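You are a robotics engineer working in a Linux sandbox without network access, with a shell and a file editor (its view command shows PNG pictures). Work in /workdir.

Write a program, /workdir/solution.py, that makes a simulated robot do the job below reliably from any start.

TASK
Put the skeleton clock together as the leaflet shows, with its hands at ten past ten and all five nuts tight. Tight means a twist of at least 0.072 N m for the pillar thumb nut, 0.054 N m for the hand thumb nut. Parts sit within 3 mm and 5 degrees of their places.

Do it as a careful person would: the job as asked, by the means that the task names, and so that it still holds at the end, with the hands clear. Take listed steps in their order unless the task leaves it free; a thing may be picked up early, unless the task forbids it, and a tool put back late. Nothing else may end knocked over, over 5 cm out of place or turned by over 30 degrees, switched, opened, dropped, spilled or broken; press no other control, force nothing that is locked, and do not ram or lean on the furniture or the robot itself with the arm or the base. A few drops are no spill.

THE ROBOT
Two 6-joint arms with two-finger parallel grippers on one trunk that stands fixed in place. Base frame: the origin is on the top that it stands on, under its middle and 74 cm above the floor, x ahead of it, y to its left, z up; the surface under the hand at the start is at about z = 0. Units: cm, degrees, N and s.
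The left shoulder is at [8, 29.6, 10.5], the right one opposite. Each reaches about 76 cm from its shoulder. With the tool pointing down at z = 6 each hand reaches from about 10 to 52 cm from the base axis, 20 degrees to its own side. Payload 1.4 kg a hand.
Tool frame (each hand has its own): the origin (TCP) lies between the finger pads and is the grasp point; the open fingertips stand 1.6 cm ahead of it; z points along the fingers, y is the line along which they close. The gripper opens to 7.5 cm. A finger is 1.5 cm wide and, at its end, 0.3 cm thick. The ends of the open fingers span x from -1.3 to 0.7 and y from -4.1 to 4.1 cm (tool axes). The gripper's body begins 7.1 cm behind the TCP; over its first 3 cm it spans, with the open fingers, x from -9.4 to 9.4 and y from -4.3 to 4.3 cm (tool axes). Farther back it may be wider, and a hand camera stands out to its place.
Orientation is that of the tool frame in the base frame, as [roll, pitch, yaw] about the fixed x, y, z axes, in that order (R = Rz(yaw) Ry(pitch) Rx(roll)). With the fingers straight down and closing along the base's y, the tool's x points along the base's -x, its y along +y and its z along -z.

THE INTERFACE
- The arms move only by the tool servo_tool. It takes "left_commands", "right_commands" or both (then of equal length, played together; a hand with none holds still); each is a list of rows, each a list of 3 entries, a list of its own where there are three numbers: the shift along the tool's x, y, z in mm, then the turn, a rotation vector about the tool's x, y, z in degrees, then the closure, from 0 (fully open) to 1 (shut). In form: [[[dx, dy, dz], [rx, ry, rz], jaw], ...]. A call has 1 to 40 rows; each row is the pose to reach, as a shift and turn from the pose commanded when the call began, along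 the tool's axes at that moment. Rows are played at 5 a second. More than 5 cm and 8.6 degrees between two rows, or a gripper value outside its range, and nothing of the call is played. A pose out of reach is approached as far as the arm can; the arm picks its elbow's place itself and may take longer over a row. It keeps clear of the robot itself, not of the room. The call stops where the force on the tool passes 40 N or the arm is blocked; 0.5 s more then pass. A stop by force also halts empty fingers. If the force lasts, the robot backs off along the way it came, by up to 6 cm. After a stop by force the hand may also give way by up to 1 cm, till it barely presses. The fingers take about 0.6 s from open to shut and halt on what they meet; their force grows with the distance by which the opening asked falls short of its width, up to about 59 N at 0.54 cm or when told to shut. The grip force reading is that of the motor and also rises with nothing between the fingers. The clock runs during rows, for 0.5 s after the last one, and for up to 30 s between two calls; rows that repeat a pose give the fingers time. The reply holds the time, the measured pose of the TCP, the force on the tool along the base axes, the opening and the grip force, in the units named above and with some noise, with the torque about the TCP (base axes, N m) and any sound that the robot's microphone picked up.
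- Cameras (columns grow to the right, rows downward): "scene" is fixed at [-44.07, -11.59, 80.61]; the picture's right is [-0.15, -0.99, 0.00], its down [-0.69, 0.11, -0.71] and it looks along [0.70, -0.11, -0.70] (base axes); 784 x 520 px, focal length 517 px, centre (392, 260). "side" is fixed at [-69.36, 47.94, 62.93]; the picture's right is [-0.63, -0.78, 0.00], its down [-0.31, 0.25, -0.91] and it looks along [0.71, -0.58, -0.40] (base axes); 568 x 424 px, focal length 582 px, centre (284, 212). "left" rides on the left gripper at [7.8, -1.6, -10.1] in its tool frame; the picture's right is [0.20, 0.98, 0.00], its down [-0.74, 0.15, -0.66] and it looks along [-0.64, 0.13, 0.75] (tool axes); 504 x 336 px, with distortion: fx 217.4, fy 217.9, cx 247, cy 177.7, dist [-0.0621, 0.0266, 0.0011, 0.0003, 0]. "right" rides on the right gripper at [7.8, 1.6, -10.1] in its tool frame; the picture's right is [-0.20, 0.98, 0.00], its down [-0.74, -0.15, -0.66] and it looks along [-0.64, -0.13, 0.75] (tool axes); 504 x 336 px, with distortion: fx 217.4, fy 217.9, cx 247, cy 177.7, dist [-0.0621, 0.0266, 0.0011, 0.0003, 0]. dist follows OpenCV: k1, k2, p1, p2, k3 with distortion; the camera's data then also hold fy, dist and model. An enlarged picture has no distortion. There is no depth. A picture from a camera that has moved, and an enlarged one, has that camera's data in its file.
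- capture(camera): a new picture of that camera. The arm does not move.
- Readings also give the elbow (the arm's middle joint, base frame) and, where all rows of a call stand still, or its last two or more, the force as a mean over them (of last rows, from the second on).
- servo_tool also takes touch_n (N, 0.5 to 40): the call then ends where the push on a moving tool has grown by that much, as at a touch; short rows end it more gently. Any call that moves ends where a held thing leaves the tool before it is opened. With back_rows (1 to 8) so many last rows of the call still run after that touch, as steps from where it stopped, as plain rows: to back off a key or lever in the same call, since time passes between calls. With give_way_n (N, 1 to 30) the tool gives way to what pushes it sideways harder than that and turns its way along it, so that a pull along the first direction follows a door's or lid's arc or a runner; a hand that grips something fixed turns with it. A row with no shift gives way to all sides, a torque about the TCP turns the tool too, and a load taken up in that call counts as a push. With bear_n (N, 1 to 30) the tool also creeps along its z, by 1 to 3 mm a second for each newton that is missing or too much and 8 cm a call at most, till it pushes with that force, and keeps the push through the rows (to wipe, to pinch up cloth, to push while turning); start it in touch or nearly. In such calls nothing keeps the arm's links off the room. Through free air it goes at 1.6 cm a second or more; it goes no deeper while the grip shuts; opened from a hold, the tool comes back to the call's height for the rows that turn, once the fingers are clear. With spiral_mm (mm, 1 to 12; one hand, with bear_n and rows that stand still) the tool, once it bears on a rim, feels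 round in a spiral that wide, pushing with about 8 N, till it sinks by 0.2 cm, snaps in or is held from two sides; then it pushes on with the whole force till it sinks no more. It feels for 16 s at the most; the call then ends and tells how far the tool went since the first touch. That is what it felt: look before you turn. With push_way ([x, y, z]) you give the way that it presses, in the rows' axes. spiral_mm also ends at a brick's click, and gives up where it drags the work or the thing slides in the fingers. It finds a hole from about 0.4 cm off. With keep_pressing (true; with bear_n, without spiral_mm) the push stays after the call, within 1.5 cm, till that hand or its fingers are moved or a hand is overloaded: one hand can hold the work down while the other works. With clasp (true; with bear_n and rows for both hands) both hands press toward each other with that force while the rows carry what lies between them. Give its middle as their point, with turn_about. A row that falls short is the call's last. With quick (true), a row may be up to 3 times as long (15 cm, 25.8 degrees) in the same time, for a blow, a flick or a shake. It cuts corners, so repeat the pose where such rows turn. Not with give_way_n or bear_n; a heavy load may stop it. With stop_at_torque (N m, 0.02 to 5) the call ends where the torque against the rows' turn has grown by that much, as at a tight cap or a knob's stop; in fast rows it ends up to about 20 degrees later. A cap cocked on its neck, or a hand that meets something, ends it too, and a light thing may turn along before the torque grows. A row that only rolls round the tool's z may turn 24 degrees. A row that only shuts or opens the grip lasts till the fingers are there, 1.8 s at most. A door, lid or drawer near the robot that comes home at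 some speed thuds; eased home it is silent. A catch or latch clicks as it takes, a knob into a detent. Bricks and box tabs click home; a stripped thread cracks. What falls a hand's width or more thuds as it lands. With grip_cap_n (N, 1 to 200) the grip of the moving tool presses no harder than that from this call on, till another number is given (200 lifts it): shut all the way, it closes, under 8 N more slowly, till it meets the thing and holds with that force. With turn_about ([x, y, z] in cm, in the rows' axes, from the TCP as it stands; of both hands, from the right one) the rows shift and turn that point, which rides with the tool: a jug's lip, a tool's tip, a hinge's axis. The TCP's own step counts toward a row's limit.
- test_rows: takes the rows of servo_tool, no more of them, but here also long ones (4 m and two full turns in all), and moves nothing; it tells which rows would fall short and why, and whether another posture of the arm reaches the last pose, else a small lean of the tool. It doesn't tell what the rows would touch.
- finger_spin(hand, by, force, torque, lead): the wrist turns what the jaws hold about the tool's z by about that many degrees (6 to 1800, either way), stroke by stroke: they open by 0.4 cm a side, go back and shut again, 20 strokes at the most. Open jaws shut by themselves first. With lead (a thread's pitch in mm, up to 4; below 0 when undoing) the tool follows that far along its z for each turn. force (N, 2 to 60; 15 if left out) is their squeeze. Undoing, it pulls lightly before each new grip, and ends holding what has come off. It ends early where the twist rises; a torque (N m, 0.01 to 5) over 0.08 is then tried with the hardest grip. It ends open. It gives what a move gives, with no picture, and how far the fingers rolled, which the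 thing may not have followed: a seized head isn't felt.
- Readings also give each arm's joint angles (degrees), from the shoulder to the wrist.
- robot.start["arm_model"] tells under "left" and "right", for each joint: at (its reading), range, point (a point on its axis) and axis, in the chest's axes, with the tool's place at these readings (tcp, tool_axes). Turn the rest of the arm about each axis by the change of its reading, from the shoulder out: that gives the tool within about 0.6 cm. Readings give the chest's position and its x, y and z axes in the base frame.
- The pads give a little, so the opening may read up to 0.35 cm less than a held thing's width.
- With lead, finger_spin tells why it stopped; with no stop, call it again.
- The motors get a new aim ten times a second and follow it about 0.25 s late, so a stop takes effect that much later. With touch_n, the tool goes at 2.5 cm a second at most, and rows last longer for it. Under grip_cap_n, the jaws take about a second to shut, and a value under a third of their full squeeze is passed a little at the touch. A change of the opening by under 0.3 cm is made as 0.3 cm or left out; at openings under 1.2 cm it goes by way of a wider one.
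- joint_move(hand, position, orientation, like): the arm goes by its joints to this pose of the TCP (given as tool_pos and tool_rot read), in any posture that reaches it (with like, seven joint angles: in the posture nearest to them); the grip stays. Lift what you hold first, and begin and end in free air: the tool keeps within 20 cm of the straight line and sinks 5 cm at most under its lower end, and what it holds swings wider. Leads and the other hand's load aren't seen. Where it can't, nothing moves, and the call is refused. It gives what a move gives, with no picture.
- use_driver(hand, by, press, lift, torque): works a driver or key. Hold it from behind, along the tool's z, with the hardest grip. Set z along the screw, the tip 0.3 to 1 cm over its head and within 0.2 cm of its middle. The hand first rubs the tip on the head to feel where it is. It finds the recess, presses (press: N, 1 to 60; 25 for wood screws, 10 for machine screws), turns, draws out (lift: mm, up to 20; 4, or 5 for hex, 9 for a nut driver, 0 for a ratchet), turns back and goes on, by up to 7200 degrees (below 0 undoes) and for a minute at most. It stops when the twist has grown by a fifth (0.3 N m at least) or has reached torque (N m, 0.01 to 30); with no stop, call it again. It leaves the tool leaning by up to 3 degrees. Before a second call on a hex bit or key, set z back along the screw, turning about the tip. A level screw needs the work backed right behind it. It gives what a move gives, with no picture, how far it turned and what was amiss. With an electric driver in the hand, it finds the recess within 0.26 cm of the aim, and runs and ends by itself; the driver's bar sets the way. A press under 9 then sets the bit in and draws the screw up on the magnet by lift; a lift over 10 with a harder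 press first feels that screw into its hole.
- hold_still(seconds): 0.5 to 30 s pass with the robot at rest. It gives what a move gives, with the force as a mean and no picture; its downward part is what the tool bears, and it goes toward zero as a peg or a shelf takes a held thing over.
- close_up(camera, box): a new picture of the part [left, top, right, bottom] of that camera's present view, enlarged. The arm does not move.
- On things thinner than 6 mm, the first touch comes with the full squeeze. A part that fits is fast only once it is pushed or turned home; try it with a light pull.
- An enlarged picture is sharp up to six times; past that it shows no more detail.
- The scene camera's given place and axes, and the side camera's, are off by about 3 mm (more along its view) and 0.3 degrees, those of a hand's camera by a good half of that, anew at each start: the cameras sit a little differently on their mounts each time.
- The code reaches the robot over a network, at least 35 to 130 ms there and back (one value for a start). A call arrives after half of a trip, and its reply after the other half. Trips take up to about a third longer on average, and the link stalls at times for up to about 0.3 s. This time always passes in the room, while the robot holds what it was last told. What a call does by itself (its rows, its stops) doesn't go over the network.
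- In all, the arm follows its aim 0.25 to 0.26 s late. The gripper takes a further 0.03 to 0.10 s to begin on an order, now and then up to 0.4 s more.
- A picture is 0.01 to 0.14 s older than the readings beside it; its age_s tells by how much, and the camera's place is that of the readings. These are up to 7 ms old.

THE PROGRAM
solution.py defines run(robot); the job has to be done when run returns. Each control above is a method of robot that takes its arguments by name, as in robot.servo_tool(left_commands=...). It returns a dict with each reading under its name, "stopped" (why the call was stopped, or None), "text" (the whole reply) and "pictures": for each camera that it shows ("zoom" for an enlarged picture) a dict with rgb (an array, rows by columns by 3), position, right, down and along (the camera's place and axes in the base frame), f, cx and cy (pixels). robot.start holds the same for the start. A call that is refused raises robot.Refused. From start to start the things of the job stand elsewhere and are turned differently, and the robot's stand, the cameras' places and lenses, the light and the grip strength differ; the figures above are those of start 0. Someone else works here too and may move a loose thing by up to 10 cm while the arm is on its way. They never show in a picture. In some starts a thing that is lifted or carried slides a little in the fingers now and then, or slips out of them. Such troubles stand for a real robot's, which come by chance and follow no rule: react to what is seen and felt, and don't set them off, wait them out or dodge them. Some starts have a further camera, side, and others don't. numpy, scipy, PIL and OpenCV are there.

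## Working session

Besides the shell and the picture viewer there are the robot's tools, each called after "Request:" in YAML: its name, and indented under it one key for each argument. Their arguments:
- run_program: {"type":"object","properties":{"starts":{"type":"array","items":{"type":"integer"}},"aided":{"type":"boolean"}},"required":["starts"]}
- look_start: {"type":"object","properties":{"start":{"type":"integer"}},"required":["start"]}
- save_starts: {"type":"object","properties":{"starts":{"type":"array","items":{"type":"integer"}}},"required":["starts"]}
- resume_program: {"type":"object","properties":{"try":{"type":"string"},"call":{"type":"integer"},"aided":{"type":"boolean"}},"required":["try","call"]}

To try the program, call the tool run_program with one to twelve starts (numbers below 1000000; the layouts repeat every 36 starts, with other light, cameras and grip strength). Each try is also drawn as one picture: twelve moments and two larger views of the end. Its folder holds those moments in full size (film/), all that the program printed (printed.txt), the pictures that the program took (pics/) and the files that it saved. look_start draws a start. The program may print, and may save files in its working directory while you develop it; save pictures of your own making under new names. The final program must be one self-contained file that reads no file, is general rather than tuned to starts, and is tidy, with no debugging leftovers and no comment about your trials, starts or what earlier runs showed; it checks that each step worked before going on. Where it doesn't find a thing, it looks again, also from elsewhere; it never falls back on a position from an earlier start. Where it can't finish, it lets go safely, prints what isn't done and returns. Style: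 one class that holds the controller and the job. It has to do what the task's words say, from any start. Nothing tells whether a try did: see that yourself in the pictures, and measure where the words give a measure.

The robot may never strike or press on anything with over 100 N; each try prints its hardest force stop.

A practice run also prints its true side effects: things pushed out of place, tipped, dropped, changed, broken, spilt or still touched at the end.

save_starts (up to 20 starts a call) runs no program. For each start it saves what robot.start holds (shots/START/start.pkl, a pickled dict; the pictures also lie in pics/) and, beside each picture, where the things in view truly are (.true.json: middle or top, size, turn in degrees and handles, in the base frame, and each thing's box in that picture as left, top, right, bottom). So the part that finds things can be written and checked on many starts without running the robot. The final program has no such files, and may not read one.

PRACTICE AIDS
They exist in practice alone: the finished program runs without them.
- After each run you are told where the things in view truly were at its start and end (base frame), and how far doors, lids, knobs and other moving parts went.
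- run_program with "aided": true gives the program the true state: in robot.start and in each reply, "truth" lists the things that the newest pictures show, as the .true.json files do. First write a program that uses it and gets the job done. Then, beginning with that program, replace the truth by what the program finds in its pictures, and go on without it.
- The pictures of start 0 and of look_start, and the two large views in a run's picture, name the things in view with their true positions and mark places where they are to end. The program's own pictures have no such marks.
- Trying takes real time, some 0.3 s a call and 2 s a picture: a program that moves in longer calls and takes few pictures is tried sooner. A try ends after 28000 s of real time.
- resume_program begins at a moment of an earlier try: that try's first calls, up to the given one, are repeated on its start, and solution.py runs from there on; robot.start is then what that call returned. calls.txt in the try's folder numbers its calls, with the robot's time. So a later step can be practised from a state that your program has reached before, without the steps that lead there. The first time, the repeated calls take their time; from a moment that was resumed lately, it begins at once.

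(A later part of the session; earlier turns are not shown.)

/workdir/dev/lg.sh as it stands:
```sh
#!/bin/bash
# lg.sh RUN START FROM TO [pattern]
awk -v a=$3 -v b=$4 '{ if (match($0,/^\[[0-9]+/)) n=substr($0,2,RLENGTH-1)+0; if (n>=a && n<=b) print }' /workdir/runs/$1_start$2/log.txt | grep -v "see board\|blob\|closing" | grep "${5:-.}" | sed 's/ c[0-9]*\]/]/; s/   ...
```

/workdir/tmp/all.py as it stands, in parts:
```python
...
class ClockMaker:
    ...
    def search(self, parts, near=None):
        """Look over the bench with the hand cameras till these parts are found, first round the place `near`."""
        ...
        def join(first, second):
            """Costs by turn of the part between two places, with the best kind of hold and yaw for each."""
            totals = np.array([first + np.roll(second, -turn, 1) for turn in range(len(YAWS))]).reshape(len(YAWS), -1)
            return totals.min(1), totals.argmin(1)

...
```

```bash
cd /workdir && W=135 dev/lg.sh 042 52 922 1052 | grep -E "see board|stroke|TROUBLE|!!" | cut -c1-135; cat > tmp/s1.py <<'E'
import re,glob
for f in sorted(glob.glob('runs/042_*/log.txt')):
    L=[l for l in open(f) if re.search(r'\] (stroke|span)',l)]
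    out=[]
    for l in L:
        if 'span' in l: out.append('\n   '+l.split('span')[1].strip().replace(' ','')+' '); continue
        t=l.split('stroke')[1].split(); m=re.findall(r'\[([^\]]*)\]',l)[1].split(',')
        if float(t[0])<.09 or int(t[1]): out.append(f"|h{t[0]} {'S' if t[2]=='True' else 'f'}{t[1]} {float(t[4]):.0f}° l{t[5]} m{m[2].strip()}")
    print(f.split('/')[1],''.join(out))
E
python3 tmp/s1.py
```

```text
[922 t1374] stroke 0.07 0 False -0.06 234.1 0.87 [-0.1, -0.01, 0.03] [1.6, 1.7, 1.5] 1.4 [-0.17 -0.09 -0.11]
 !! 928 servo_tool stopped in row 29 (right hand): the torque grew by the amount asked; the commanded pose is now the measured one | ti
[929 t1394] stroke 0.05 1 False -0.06 158.54 0.22 [-0.1, -0.05, 0.05] [0.4, 0.1, 0.0] 1.4 [-0.2 -0.02 -0.07]
[935 t1410] stroke -0.01 1 True -0.06 38.6 1.91 [0.08, -0.12, 0.22] [-2.0, -4.8, 0.0] 1.4 [ 0.32 0.09 -0.12]
[942 t1428] stroke 0.01 0 False -0.06 232.49 2.61 [-0.07, -0.13, 0.28] [0.9, 1.5, 0.4] 1.44 [-0.07 -0.02 -0.2 ]
 !! 949 servo_tool stopped in row 3 (right hand): the torque grew by the amount asked; the commanded pose is now the measured one | tim
[950 t1441] stroke -0.04 1 False -0.24 3.09 0.14 [-0.02, -0.08, 0.02] [-0.7, -0.1, 0.4] 1.4 [ 0.32 0.13 -0.26]
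 !! 956 servo_tool stopped in row 4 (right hand): the torque grew by the amount asked; the commanded pose is now the measured one | tim
[957 t1447] stroke -0.02 2 True -0.24 2.73 0.02 [0.03, 0.04, -0.02] [0.0, 0.5, -0.4] 1.4 [ 0.26 0.11 -0.14]
[1000 t1516] stroke 0.39 0 False -0.28 179.38 0.84 [-0.09, 0.04, 0.04] [-2.5, -1.9, 1.0] 1.4 [-0.44 0.06 -0.14]
[1006 t1532] stroke 0.34 0 False -0.28 179.13 1.23 [-0.1, 0.06, 0.03] [-3.4, -3.0, -0.7] 1.4 [-0.65 0.1 -0.42]
[1013 t1551] stroke 0.32 0 False -0.44 179.42 1.02 [-0.18, 0.14, 0.02] [-0.2, -0.7, -0.3] 1.4 [-0.69 0.57 -0.44]
[1017 t1558] TROUBLE the pillar nut 3 did not stay on its stud
[1036 t1586] stroke 0.29 0 False -0.48 -0.92 -0.23 [-0.03, -0.01, 0.03] [-1.2, -0.5, -1.7] 0.0 [-1.45 -0.77 -0.28]
[1037 t1587] TROUBLE the pillar nut 3 does not get tight
[1051 t1610] stroke 0.33 0 False 0.16 -1.18 -0.27 [-0.01, 0.0, 0.0] [0.9, 0.7, 0.0] 0.0 [-1.37 -2.46 -0.49]
[1052 t1611] TROUBLE the pillar nut 3 does not get tight
042_start36 
   right[0.535.295.] |h0.05 f0 239° l1.05 m0.04|h-0.02 f1 50° l0.01 m-0.03|h-0.01 S2 14° l0.01 m0.01
   right[0.515.280.] |h0.05 f0 234° l1.13 m0.05|h0.05 f0 234° l1.02 m0.03|h-0.02 f1 147° l0.09 m-0.01|h-0.05 S2 18° l0.16 m0.03
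   right[0.525.290.] |h0.06 f0 234° l0.93 m0.02|h0.06 f1 142° l0.0 m0.0|h0.02 S2 14° l0.02 m0.0
   right[0.540.305.] |h0.05 f1 139° l0.09 m-0.02|h0.03 S2 8° l0.02 m0.0
   right[0.530.290.] |h0.01 f1 74° l-0.04 m-0.03|h-0.0 S2 10° l0.04 m0.02
042_start37 
   left[0.560.315.] |h0.08 f0 244° l0.62 m0.05|h0.03 f0 244° l1.09 m0.03|h0.02 f1 236° l0.21 m-0.01|h-0.05 S2 13° l0.0 m0.04
   left[0.530.290.] |h0.06 f0 240° l0.46 m0.07|h0.0 f0 239° l1.04 m0.06|h-0.03 f1 71° l-0.01 m0.02|h-0.07 S2 35° l0.06 m0.03
   left[0.540.305.] |h0.05 f0 234° l1.1 m0.03|h0.0 f1 138° l-0.04 m-0.04|h-0.01 S2 21° l0.04 m0.01
   left[0.560.320.] |h0.06 f0 239° l1.26 m0.06|h-0.0 f1 59° l0.1 m-0.02|h-0.03 S2 17° l-0.06 m0.02
   left[0.550.310.] |h0.08 f0 240° l0.9 m-0.01|h0.03 f0 240° l0.5 m-0.01|h-0.03 f1 35° l-0.04 m-0.04|h-0.02 S1 39° l1.55 m0.13|h-0.03 f2 1° l0.17 m0.03
042_start46 
   right[0.600.360.] |h0.08 f0 239° l1.4 m0.05|h-0.05 f0 240° l0.85 m0.07|h-0.04 f0 240° l0.81 m0.02|h-0.12 f1 42° l0.02 m-0.01|h-0.01 S2 36° l0.05 m-0.01
   right[0.575.330.] |h0.05 f0 245° l0.62 m0.03|h0.04 f0 245° l1.33 m0.05|h-0.01 f1 188° l0.16 m0.03|h-0.06 S2 16° l-0.01 m0.03
   right[0.570.335.] |h0.02 f0 235° l0.83 m-0.03|h0.01 f1 132° l0.02 m-0.03|h-0.04 S2 4° l0.06 m0.03
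   right[0.590.355.] |h0.08 f1 118° l-0.09 m0.03|h0.06 S2 4° l-0.01 m-0.03
   right[6.205.10.] |h0.08 f0 195° l0.99 m0.03|h0.01 f0 195° l0.68 m-0.01|h-0.0 f1 35° l-0.01 m0.0|h-0.06 S2 31° l0.19 m0.06
042_start49 
   right[6.300.70.] |h0.08 f0 230° l0.57 m0.05|h0.0 f0 230° l0.55 m0.04|h-0.01 f1 139° l0.61 m0.03|h-0.08 S2 12° l-0.05 m-0.01
   right[0.305.70.] |h0.04 f0 234° l1.07 m0.06|h0.03 f0 234° l0.99 m0.08|h-0.03 f1 141° l0.15 m0.0|h-0.08 S2 8° l-0.09 m0.05
   right[0.290.55.] |h0.07 f0 234° l1.18 m0.06|h0.04 f0 235° l0.89 m0.05|h-0.05 f1 158° l0.21 m0.0|h-0.05 S2 35° l-0.02 m0.06
   right[6.290.60.] |h0.08 f0 230° l0.53 m0.05|h0.04 f1 144° l0.06 m0.01|h0.01 S2 14° l-0.06 m0.0
   right[6.260.100.] |h0.08 f0 160° l0.83 m0.03|h0.04 f1 89° l0.12 m-0.06|h0.02 S2 31° l0.14 m0.07
042_start52 
   left[0.525.290.] |h0.01 f0 234° l1.08 m0.02|h0.0 f1 131° l0.1 m-0.03|h-0.03 S2 1° l0.07 m0.02
   right[0.250.15.] |h0.07 f0 234° l0.87 m0.03|h0.05 f1 159° l0.22 m0.05|h-0.01 S1 39° l1.91 m0.22|h0.01 f0 232° l2.61 m0.28|h-0.04 f1 3° l0.14 m0.02|h-0.02 S2 3° l0.02 m-0.02
   right[12.575.395.] 
   right[12.200.45.] 
   right[12.195.45.] 
   right[12.195.45.] 
   right[12.190.50.] 
   right[12.185.50.] |h0.28 f1 5° l0.23 m0.14|h0.26 S1 39° l1.11 m0.09
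   right[20.195.40.] 
   right[20.185.40.] 
042_start60 
   left[0.350.115.] |h0.06 f0 234° l0.92 m0.03|h0.02 f1 122° l0.0 m-0.01|h-0.02 S1 39° l1.59 m0.12|h-0.01 f2 8° l0.71 m0.09
   left[0.370.130.] |h0.08 f0 240° l0.64 m0.03|h0.06 f0 239° l1.04 m0.02|h-0.02 f0 239° l0.99 m0.01|h-0.05 f1 71° l0.67 m0.04|h-0.07 S2 14° l0.04 m0.03
   left[0.360.115.] |h0.04 f1 222° l0.17 m0.01|h0.02 S1 39° l0.94 m0.07|h0.0 f2 10° l0.99 m0.08
   left[0.340.105.] |h0.04 f0 234° l0.89 m0.03|h0.0 f1 151° l0.22 m0.04|h-0.04 S1 38° l1.92 m0.24|h0.0 f2 27° l0.93 m0.05
042_start64 
   right[0.410.170.] |h0.08 f0 239° l0.95 m0.03|h0.05 f1 110° l0.19 m0.03|h0.04 S2 33° l-0.05 m0.03
   right[0.430.195.] |h0.08 f0 235° l0.49 m0.04|h0.0 f0 234° l0.85 m0.06|h-0.03 f1 150° l0.22 m-0.01|h-0.05 S2 21° l0.05 m0.03
   right[0.445.205.] |h0.08 f0 239° l1.0 m0.06|h0.04 f1 120° l0.08 m-0.06|h0.02 S1 39° l1.44 m0.15|h0.03 f2 1° l0.31 m0.03
   right[0.425.180.] |h0.06 f0 244° l1.1 m0.01|h0.01 f1 219° l0.16 m0.04|h-0.07 S1 40° l0.85 m0.03|h-0.04 f2 2° l0.71 m0.11
   right[0.430.190.] |h0.06 f0 240° l0.86 m0.05|h0.02 f1 88° l-0.03 m-0.01|h0.02 S2 10° l0.22 m0.08
042_start65 
   left[0.505.265.] |h0.08 f0 239° l0.66 m0.06|h0.01 f1 165° l0.2 m-0.02|h0.0 S1 39° l1.53 m0.15|h-0.02 f2 0° l0.34 m0.07
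   right[0.265.25.] 
   right[0.260.20.] |h0.33 f1 68° l0.52 m0.01|h0.32 S1 40° l0.78 m0.04|h0.05 f0 239° l1.38 m0.03|h-0.02 f0 9° l0.27 m0.02
   right[0.250.10.] |h-0.0 f1 48° l0.3 m0.05|h0.02 S1 40° l0.57 m0.04|h-0.03 f2 186° l0.23 m0.01
   right[0.600.365.] |h0.02 f0 234° l0.73 m0.02|h-0.0 f0 234° l1.06 m0.06|h-0.06 f1 139° l-0.02 m0.01|h-0.09 S2 12° l0.25 m0.03
   right[6.600.385.] |h0.04 f0 215° l0.73 m0.06|h0.04 f1 165° l0.06 m0.0|h-0.04 S2 37° l-0.06 m0.03
   left[0.495.260.] 
   left[0.495.260.] 
   left[0.495.260.] 
   left[0.495.260.] 
   left[0.495.260.] 
   left[0.495.260.] |h0.48 f1 2° l0.97 m0.05|h0.51 S1 40° l0.83 m0.02
042_start66 
   left[0.550.310.] |h0.27 f1 124° l0.26 m0.02
   left[0.550.310.] |h0.07 f0 240° l0.64 m0.05|h0.06 f0 240° l1.1 m0.03|h0.01 f0 240° l1.11 m0.02|h-0.04 f1 174° l-0.07 m0.03|h-0.08 S1 40° l0.76 m0.1|h-0.08 f2 8° l0.15 m-0.02
   right[6.265.35.] 
   right[6.265.35.] |h0.02 f1 137° l-0.03 m-0.02|h0.02 S2 4° l0.01 m0.02
   left[0.535.300.] 
   left[0.535.300.] 
   left[0.535.300.] |h0.05 f0 235° l0.94 m0.05|h0.01 f0 235° l0.88 m0.04|h-0.04 f0 235° l0.88 m0.02|h-0.12 f1 100° l0.09 m0.0|h-0.12 S2 26° l0.0 m-0.01
   left[0.550.315.] |h0.06 f0 235° l0.51 m0.01|h0.03 f0 235° l0.78 m0.04|h-0.03 f1 132° l-0.11 m-0.07|h-0.08 S1 39° l1.8 m0.2|h-0.05 f2 16° l0.69 m0.05
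   left[0.540.305.] |h0.12 f1 118° l-0.02 m0.03|h0.07 S2 36° l0.0 m0.1
042_start67 
   right[0.260.25.] |h0.08 f0 234° l1.31 m0.05|h0.02 f0 234° l1.02 m0.02|h-0.03 f1 167° l0.22 m-0.03|h-0.08 S2 35° l-0.02 m0.02
   right[0.245.5.] |h0.07 f0 240° l0.36 m0.03|h0.02 f0 240° l0.86 m0.04|h-0.02 f1 159° l0.0 m-0.02|h-0.05 S1 39° l1.26 m0.16|h-0.04 f2 1° l0.28 m0.04
   right[0.595.360.] |h0.07 f0 235° l0.59 m0.07|h0.03 f0 234° l0.8 m0.03|h-0.02 f0 234° l0.97 m-0.01|h-0.1 f1 129° l0.04 m0.02|h-0.13 S2 13° l0.09 m0.05
   right[0.250.15.] |h0.08 f0 234° l1.11 m0.05|h0.03 f1 156° l0.32 m0.05|h-0.0 S1 39° l1.51 m0.2|h0.02 f2 30° l0.61 m0.03
   right[0.250.10.] |h0.06 f0 239° l1.03 m0.03|h-0.03 f1 132° l0.23 m-0.01|h-0.02 S2 1° l0.02 m0.06
042_start68 
   right[0.465.225.] |h0.04 f0 240° l0.35 m0.01|h-0.0 f0 240° l0.49 m0.01|h-0.04 f1 120° l0.25 m-0.01|h-0.12 S1 39° l1.26 m0.19|h-0.07 f2 1° l0.46 m0.09
   right[0.465.230.] |h-0.04 f0 6° l-0.04 m0.02|h0.03 f0 -0° l-0.1 m0.01
   right[0.465.230.] |h0.03 f0 234° l1.29 m0.01|h-0.04 f1 214° l0.23 m0.01|h-0.06 S2 2° l0.21 m0.06
   right[0.480.245.] |h0.05 f0 234° l0.96 m0.05|h0.03 f0 234° l1.09 m0.02|h-0.03 f0 235° l0.9 m-0.01|h-0.09 f1 153° l0.08 m0.02|h-0.11 S2 26° l0.01 m0.0
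   right[0.485.245.] |h0.05 f0 240° l0.7 m0.02|h-0.02 f0 240° l0.96 m0.04|h-0.04 f1 85° l0.07 m0.0|h-0.06 S2 1° l0.33 m0.06
   right[0.475.235.] |h0.05 f1 94° l-0.09 m-0.03|h0.01 S2 15° l0.11 m0.1
042_start70 
   right[0.265.25.] |h0.05 f0 239° l1.06 m0.05|h0.02 f1 133° l0.2 m0.0|h-0.02 S2 4° l0.01 m0.0
   right[0.250.10.] |h0.02 f0 240° l0.66 m0.02|h-0.02 f1 147° l0.23 m0.02|h-0.02 S2 32° l0.19 m0.07
   right[0.600.360.] |h0.03 f0 239° l1.1 m0.05|h0.02 f0 239° l1.01 m0.04|h-0.07 f1 129° l0.19 m0.01|h-0.07 S2 9° l0.17 m0.05
   right[0.250.15.] |h0.05 f0 234° l0.99 m0.01|h-0.0 f0 234° l1.1 m0.04|h-0.02 f1 146° l0.01 m0.01|h-0.02 S2 23° l-0.07 m0.07
   right[0.250.15.] |h0.07 f1 108° l-0.03 m-0.01|h0.03 S2 26° l-0.08 m0.04
```

```bash
cd /workdir; ls; ls src dev tmp | head -100; wc src/*.py; [ -d tmp/src_042 ] || cp -r src tmp/src_042
```

```text
__pycache__
dev
pics
runs
shots
solution.py
src
start0
tmp
dev:
base.py
cmp.py
e1.py
e2.py
e3.py
e4.py
e5.py
e6.py
e7.py
e8.py
fake.py
harness.py
lg.sh
lib.py
mk.sh
off.py
p1.py
p2.py
p3.py
p4.py
p5.py
p6.py
p7.py
p8.py
p9.py
st.py
view.py

src:
10_geom.py
20_vision.py
30_shapes.py
40_arm.py
50_control.py
60_look.py
65_search.py
70_plan.py
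80_job.py

tmp:
a.png
a1.py
all.py
allth.pkl
b.png
b1.py
b2.py
blobs.pkl
board.pkl
board2.pkl
body.pkl
c1.py
c2.py
c3.py
c4.py
c5.py
d1.py
dials.pkl
dims.pkl
e1.py
e2.py
e3.py
e4.py
e40.py
e41.py
e42.py
e5.py
e6.py
e7.py
ed.py
f1.py
f1_0.txt
f2.py
f3.py
h1.pkl
h1.py
h2.py
h3.py
k.py
k1.py
k2.py
k3.py
k4.py
k5.py
l1.py
l2.py
l2_0.txt
l2_1.txt
l3.py
lay.py
lay2.py
leaf.pkl
leaf2.pkl
m1.py
m2.py
m3.py
m4.py
m5.py
m6.py
   119    448   3297 src/10_geom.py
   421   2906  21962 src/20_vision.py
   163   1302   9791 src/30_shapes.py
   142   1087   7878 src/40_arm.py
   287   1906  16236 src/50_control.py
   212   1568  12731 src/60_look.py
   214   1578  13717 src/65_search.py
   171   1486  11440 src/70_plan.py
   387   2227  19674 src/80_job.py
  2116  14508 116726 total
```

```bash
cd /workdir; cat src/80_job.py
```

```text
    # ------------------------------------------------------------ handling a part

    def approach(self, arm, tool, rise, margin=2.0, later=()):
        """Go to the tool pose, raised by as much of that height as the arm can reach; `later` are further joint angles to clear."""
        way = self.line(arm, tool, shifted(tool, UP * rise))
        self.aimed = [(arm, way[0])]
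        if arm.slack(way[0]) <= -1.0:
            raise Trouble("a place is out of reach")
        joints = way[np.flatnonzero(way[:, 2] > min(way[0, 2] - 0.1, -1.1))[-1]]
        self.make_way(arm, way[0], joints, *later)
        self.travel(arm, joints, margin)

    def lift(self, arm, least):
        """Go straight up by at least that much, and till the fingers and their load are clear of the pins."""
        low = carry(arm.tool @ arm.grasp, arm.held.solid.corners) if arm.held else carry(arm.tool, [(0, 0, TIP)])
        pins = carry(self.board.at, [(0, 0, ARBOR_TOP), *((*place, STUD_TOP) for place in [*PILLARS, *PINS.values()])])
        beneath = cdist(pins[:, :2], low[:, :2]).min(1) < 2.5
        self.glide(arm, shifted(arm.goal, UP * (pins[beneath, 2] + 1 - low[:, 2].min()).max(initial=least)), 0.8)

    def pick(self, arm, part, hold):
        """Take the part; False, with the part untouched, if it lies otherwise than the hold was chosen for."""
        planned, arm.opening = part.at, part.width + 2.0
        self.approach(arm, part.at @ hold, 6)
        self.see_part(arm, part, afresh=True)
        change = gap(planned, part.at)
        if np.linalg.norm(change[:3]) > 1.5 or np.linalg.norm(change[3:]) > 0.14:
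            return False

        def missed():
            self.see_part(arm, part)
            self.say("miss", gap(arm.tool, part.at @ hold)[:3])
            return gap(arm.tool, part.at @ hold)[:3]

        tall = part.low > 1 and lean(part.at) < 40
        for short in (0.12, 0.25, 0.35) if tall else (-min(0.15 * part.fumbles, 0.4),):
            for attempt, rise in enumerate((1.4, 0.8, 0.8, 0.8, 0.8)):
                self.stroke(arm, shifted(part.at @ hold, UP * rise), 2.0)
                miss = missed()
                if attempt and np.hypot(*miss[:2]) < 0.1 + 0.03 * attempt:
                    break
            for step in range(4):
                self.glide(arm, shifted(arm.goal, UP * (miss[2] + (short if step == 0 or not tall else 0.06))), 0.3)
                miss = missed()
                if not -0.7 < miss[2] < -0.16 - 0.06 * tall:
                    break
            if not tall or miss[2] < 0.15:
                break
        if miss[2] < -0.35 or np.hypot(*miss[:2]) > 0.4:
            raise Trouble(f"the fingers do not get to the {part.name}")
        grasp, part.fumbles = inverse(arm.tool) @ part.at, part.fumbles + 1
        if not self.grip(arm, part, 50 if part.solid.radius > 5 else 35):
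            self.set_jaws(arm, part.width + 2.0)
            part.sure = False
            raise Trouble(f"the {part.name} was not caught by the fingers")
        axis, due = grasp[:3, 2], inverse(hold)
        grasp[:3, :3] = swing(axis, unit(axis * [1, 0, 1]) * np.hypot(due[0, 2], due[2, 2]) + (0, due[1, 2], 0)) @ grasp[:3, :3]
        grasp[1, 3] = due[1, 3]
        arm.held, arm.grasp, arm.origin, part.seated, part.likeness = part, grasp, part.at, False, 0.6
        self.lift(arm, 4)
        if not self.see_held(arm):
            raise Trouble(f"the {part.name} is not in the fingers as it should be")
        part.fumbles = 0
        return True

    def let_go(self, arm, rise):
        part, arm.held = arm.held, None
        part.spread = loose(0.15, 0.1, 1.0, 2.0 * part.keyed)
        self.set_jaws(arm, part.width + 0.9)
        self.lift(arm, rise)

    def set_down(self, arm, at):
        """Put the held part on the table."""
        part = arm.held
        self.approach(arm, at @ inverse(arm.grasp), 4)
        self.see_held(arm)
        self.stroke(arm, shifted(at, UP * 1.2) @ inverse(arm.grasp), 2.0)
        self.see_held(arm, 0.05)
        self.glide(arm, shifted(arm.goal, UP * max(self.sunk(carry(part.at, part.solid.corners)) - 0.5, -2.2)), 0.3)
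        self.say("set down", part.at[:3, 3] - at[:3, 3])
        self.let_go(arm, 5)
        if lean(at) < 40:
            part.at = pose(part.at[:3, 3] - UP * at[2, 3], rz(heading(part.at)))
        part.spread = part.solid.leeway(part.at, 0.3, 0.2)
        self.see_part(arm, part, afresh=True)

    def circle(self, arm, reach):
        """Take the held part once round the last goal, so that it finds the pin on whose tip it rests."""
        pivot, angles = arm.goal @ arm.grasp, np.linspace(0, 2 * np.pi, 13) + self.random.uniform(0, 2 * np.pi)
        steps = [reach * np.array([np.cos(a), np.sin(a), 0, 0, 0, 0.12 * arm.held.keyed * np.sin(2 * a)]) for a in angles]
        route = arm.solve(np.array([nudged(pivot, step) for step in [steps[0] / 2, *steps, steps[0] / 2, np.zeros(6)]]) @ inverse(arm.grasp))
        if arm.slack(route).min() > -1.0:
            self.follow(arm, route)

    def thread(self, arm, turn):
        """Put the held part over its pin and bring it down to its seat; `turn` is its pose there on the board."""
        part, board, first = arm.held, self.board.at, arm.held.gates[0]
        away, aside = unit(turn[:3, :3] @ carry(inverse(arm.grasp), arm.mount[:3, 3]) * [-1, -1, 0]), np.zeros(3)

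        def tool(height, by=0):
            return board @ shifted(turn, UP * height + by + aside - GLARE * away) @ inverse(arm.grasp)

        def look():
            """How high the part is over its seat, and how far beside its aim."""
            nonlocal board
            board = self.watch_board(arm)
            if not self.see_held(arm, 0.05):
                raise Trouble(f"the {part.name} is not in the fingers as it should be")
            off = gap(turn, inverse(board) @ part.at) + [*(GLARE * away), 0, 0, 0]
            self.say("off", off * [1, 1, 1, 57, 57, 57], self.reply[arm.name + "_ft_force"])
            return off[2], (off[:3] - aside) * [1, 1, 0]

        def catches(reaches):
            """Lower the part onto the tip of its pin, feeling round if it sticks there."""
            depth, grasp = 0.22 if part.twist else 0.3, arm.grasp
            for reach in reaches:
                self.glide(arm, tool(first - depth - 0.35), 0.3)
                if reach:
                    self.circle(arm, reach)
                height, off = look()
                astray = np.linalg.norm(off + aside) > 0.33 or np.linalg.norm(gap(grasp, arm.grasp)[3:]) > 0.1
                if astray or height < first - depth:
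                    return not astray
            return False

        def sinks(gate, below):
            """Lower the part along its pin till it is below that height, steering against any offset; its last height."""
            push = np.zeros(3)
            for reach in (0, 0.1, 0.18, 0.26, 0.18):
                self.glide(arm, tool(below - 0.35, push), 0.3 if gate else 0.5)
                if reach:
                    self.circle(arm, reach)
                height, off = look()
                if height < below:
                    break
                if np.linalg.norm(off) > 0.1:
                    push = np.clip(push - off, -0.5, 0.5)
                    self.glide(arm, tool(height + 0.4, push), 0.3)
            return height

        shifts = np.array([np.zeros(3), *(rz(yaw) @ (reach, 0, 0) for reach in (0.6, 1.2) for yaw in YAWS[::3])])
        joints = arm.solve(np.array([tool(first + 1.2, shift) for shift in shifts]))
        room = np.where(arm.slack(joints) > 1, self.clearance(arm, np.nan_to_num(joints), part.width, skip=self.arms, laden=True), -9)
        wide = shifts[np.argmax(np.minimum(room, 1.1) - 0.2 * np.linalg.norm(shifts, axis=1))]
        self.approach(arm, tool(first, wide), 3)
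        look()
        if self.clearance(arm, self.line(arm, tool(0.1), tool(first)), part.width + 0.5, skip=self.arms).min() < -0.25:
            raise Trouble(f"the {part.name} has turned too far in the fingers")
        self.stroke(arm, tool(first + 1.0, wide), 2.0)
        look()
        misses = 0
        for attempt in range(12):
            self.stroke(arm, tool(first + 0.35), 2.0)
            if np.linalg.norm(look()[1]) > 0.1 + 0.02 * attempt:
                continue
            if catches((0, 0.1, 0.18)[:misses + 2]):
                break
            self.glide(arm, shifted(arm.goal, UP * 1.5))
            aside, misses = (-0.18, 0.15, 0.0, -0.33)[misses % 4] * away, misses + 1
            self.say("missed the pin", misses)
        else:
            raise Trouble(f"the {part.name} does not go onto its pin")
        for gate in part.gates[1:]:
            self.glide(arm, tool(gate + 0.3), 0.5)
            look()
            if sinks(gate, gate - 0.3) > gate - 0.3:
                raise Trouble(f"the {part.name} does not go onto its pin")
        if not part.twist and sinks(0, 0.17) > 0.6:
            raise Trouble(f"the {part.name} does not go down to its seat")

    def put_on(self, arm, at):
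        """Fit the held part, let it go and see that it is in its place."""
        part = arm.held
        self.thread(arm, inverse(self.board.at) @ at)
        self.let_go(arm, max(part.gates[0] - part.low + 1.5, 3))
        if not self.check_seat(arm, part):
            self.lose(part, "did not stay in its place")

    def check_seat(self, arm, part):
        """Whether the part is on its pin; it counts as seated if it is also down and turned as it should be."""
        due, board = part.gates[0] - 0.35 if part.twist else 0.0, self.watch_board(arm)
        for height in (due, 0.6 - due):
            off = self.see_seated(arm, part, board, height)
            self.say("RESULT", part.name, None if off is None else off * [1, 1, 1, 57, 57, 57])
            if off is not None:
                part.at, part.spread = self.board.at @ nudged(part.seat, off * [0, 0, 1, 0, 0, part.keyed]), loose(0.1, 0.1, 0.5, 2.0 * part.keyed)
                part.seated, part.sure = off[2] < due + 0.25 and abs(off[5]) * part.keyed < np.radians(3.5), True
                return True
        return False

    # ------------------------------------------------------------ nuts

    def sweep(self, nut):
        """The arm, the tool's pitch and the widest range of yaws with which to turn the nut."""
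        yaws, seat, options = np.radians(np.arange(0, 720, 5)), self.board.at @ nut.seat, []
        for arm in self.arms:
            for pitch in np.radians([0, 6, 12, 20, 30]):
                joints = arm.solve(seat @ pinch(0.3, pitch, yaws))
                free = (arm.slack(joints) > 2.5) & (arm.slack(arm.solve(seat @ pinch(1.3, pitch, yaws))) > 0)
                if free.any():
                    free[free] = self.clearance(arm, joints[free], nut.width + 1.4, skip=[nut, *self.arms]) > 0.1
                runs = np.flatnonzero(np.diff([0, *free, 0])).reshape(-1, 2)
                for start, end in runs:
                    busy = np.linalg.norm(arm.tool[:3, 3] - seat[:3, 3]) < 10
                    options.append((yaws[end - 1] - yaws[start] - 3 * pitch + busy, arm, pitch, yaws[end - 1], yaws[start]))
        if not options or max(o[3] - o[4] for o in options) < 0.6:
            raise Trouble(f"no room to turn the {nut.name}")
        return max((o for o in options if o[3] - o[4] >= 0.6), key=lambda o: o[0])[1:]

    def screw(self, nut):
        """Run the nut down stroke by stroke till the twist stops two strokes; after a stop comes a slow and harder one."""
        arm, pitch, first, last = self.sweep(nut)
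        board, middle, trim = self.board.at, (first + last) / 2, 0.0
        self.say("span", arm.name, np.degrees([pitch, first, last]))

        def tool(yaw):
            return board @ nut.seat @ pinch(0.3 + trim, pitch, yaw)

        def roll(start, end, pace, **options):
            route = arm.solve(tool(np.linspace(start, end, 24)[1:]))
            if arm.slack(route).min() <= -1.0:
                raise Trouble(f"no room to turn the {nut.name}")
            arm.mark = arm.read
            return self.follow(arm, self.paced(arm, [arm.joints, *route], pace), **options)

        arm.opening = nut.width + 1.4
        self.approach(arm, tool(middle), 3, 1.0, arm.solve(tool(np.linspace(first, last, 5))))
        board = self.watch_board(arm)
        self.stroke(arm, tool(middle), 2.0)
        yaw, stops, slow, height = middle, 0, False, (inverse(board @ nut.seat) @ nut.at)[2, 3]
        for _ in range(int(np.radians(4500) / (first - last))):
            if not roll(yaw, first, 3.8):
                raise Trouble("the arm was stopped beside the nut")
            board = self.watch_board(arm)
            off = self.see_seated(arm, nut, board, height)
            if off is None:
                self.lose(nut, "did not stay on its stud")
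            height, nut.at = off[2], shifted(self.board.at @ nut.seat, UP * off[2])
            if stops >= 2 and height < 0.2:
                nut.tight = True
                return self.lift(arm, 3)
            for _ in range(3):
                low = gap(arm.tool, tool(first))[2] - trim + max(height / 2, 0)
                if abs(low) < 0.17:
                    break
                trim = np.clip(trim + 0.8 * low, -0.7, 0.7)
                self.glide(arm, tool(first), 0.3)
            gripped, slow = self.grip(arm, nut, 30), stops > 0 and not slow
            end, pace, torque = (max(last, first - 0.7), 1.0, 1.8) if slow else (last, 3.0, 1.3)
            stopped = gripped and not roll(first, end, pace, stop_at_torque=torque * nut.twist) and "torque" in self.halt
            stops = stops + 1 if stopped else stops * slow
            yaw = middle + wrap(heading(inverse(board @ nut.seat) @ arm.tool @ pose(axes=FLIP)) - middle)
            self.say("stroke", height, stops, slow, trim, np.degrees(first - yaw), np.degrees(arm.read - arm.aim)[5], self.reply[arm.name + "_moment"], self.reply[arm.name + "_ft_force"], arm.width, gap(tool(yaw), arm.tool)[:3] @ arm.tool[:3, :3])
            self.set_jaws(arm, nut.width + 1.4)
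            if stops > 4 or not gripped:
                break
        raise Trouble(f"the {nut.name} does not get tight")

    # ------------------------------------------------------------ the job

    def advance(self, part):
        """Do the next thing that the part needs."""
        self.aimed = []
        if not self.board.sure:
            self.find_board_again()
        elif part.at is None:
            self.find_again(part)
        elif not part.sure:
            for arm in islice(self.visits(carry(part.at, part.solid.middle), 22), 2):
                self.see_part(arm, part, afresh=True)
            part.sure = True
        elif part.seated:
            self.screw(part)
        else:
            move = part.balks % 3 == 2 and self.fetch(part) or self.plan(part) or self.fetch(part)
            part.balks += 1
            if not move:
                part.sure = False
                raise Trouble(f"the {part.name} cannot be reached")
            arm, hold, at = move
            final = np.linalg.norm(at[:3, 3] - carry(self.board.at, part.seat[:3, 3])) < 0.1
            self.say("plan", part.name, part.width, arm.name, final, at[:3, 3], lean(hold @ pose(axes=FLIP)), np.degrees(arm.solve(part.at @ hold)), np.degrees(arm.solve(at @ hold)))
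            if self.pick(arm, part, hold):
                part.balks = 0
                (self.put_on if final else self.set_down)(arm, at)

    def find_again(self, part):
        """Look for a lost part: on its pin if it was lost there, then all over the bench."""
        seat = carry(self.board.at, part.seat[:3, 3])
        if part.near is not None and np.hypot(*(part.near - seat)[:2]) < 1.5:
            if any(self.check_seat(arm, part) for arm in islice(self.visits(seat, 20), 2)):
                return
        self.search([part], part.near)
        if part.at is None:
            raise Trouble(f"the {part.name} was not found")

    def find_board_again(self):
        was = self.board.at
        for arm in self.visits(was[:3, 3], 42, floor=14):
            found = self.find_big(self.board, BOARD_FACE, lattice(-16, 17, -16, 17, 2) + was[:3, 3], YAWS[:12], YAWS, [arm])
            seen, self.board.at = self.board.at, was
            if found:
                self.place_board(seen)
                self.doubt[36:, 36:] += loose(0.7, 0, 0, 2)
                self.board.sure = True
                return
        raise Trouble("the backboard was not found again")

    def recover(self):
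        """Get the fingers out of the work, and put whatever they hold on the table."""
        for arm in self.arms:
            for _ in range(4):
                self.shunned += self.aimed
                self.aimed, arm.goal, arm.mark = [], arm.tool, arm.read
                try:
                    if not arm.held and arm.width > 0.6:
                        self.set_jaws(arm, max(arm.opening, arm.width + 0.9 * (arm.opening < arm.width - 0.3)))
                    self.lift(arm, 4 * (arm.tool[2, 3] < 18))
                    if arm.held:
                        self.set_down(arm, self.place_for(arm))
                    break
                except Trouble as trouble:
                    self.say("TROUBLE in recover", trouble)
            if arm.held:
                raise Trouble(f"the {arm.held.name} cannot be put down")

    def fit_part(self, part):
        troubles, self.shunned = [], []
        for _ in range(30):
            try:
                self.advance(part)
            except (Trouble, ValueError, IndexError) as trouble:
                troubles.append(str(trouble))
                self.say("TROUBLE", trouble)
                self.recover()
                if troubles.count(troubles[-1]) == 6:
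                    raise Trouble(troubles[-1]) from None
            if part.done:
                return
        raise Trouble(f"the {part.name} does not come to rest in its place")

    def survey(self):
        """Find the furniture, learn the arms' errors and find the parts."""
        for arm in self.arms:
            self.take_aim(arm)
        self.find_room()
        self.find_peg_board([name for name in ("scene", "side") if name in self.lenses])
        for arm in self.arms:
            self.park_both()
            self.calibrate(arm)
        self.park_both()
        self.search(self.parts)

    def inspect(self):
        """See that tightening the last nut has left the hands at their time."""
        for part in self.parts[-3:-1]:
            if not any(self.check_seat(arm, part) for arm in islice(self.visits(part.at[:3, 3], 18), 3)):
                part.seated = False

    def withdraw(self):
        """Leave nothing in the fingers, and fold the arms up clear of the work."""
        if self.board.at is not None:
            with suppress(Trouble):
                self.recover()
        for arm in self.arms:
            if arm.held:
                with suppress(Trouble):
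                    self.glide(arm, shifted(arm.tool, UP * self.sunk(carry(arm.held.at, arm.held.solid.corners))), touch_n=15)
                    self.let_go(arm, 6)
        self.park_both()

    def work(self):
        try:
            self.survey()
            for part in self.parts:
                self.fit_part(part)
            self.inspect()
        except Trouble as trouble:
            print(f"Stopped: {trouble}.")
        finally:
            self.withdraw()
        left = [part.name for part in self.parts if not part.done]
        print(f"Not done: {', '.join(left)}." if left else "The clock is put together, with its nuts tight.")


def run(robot):
    ClockMaker(robot).work()
```

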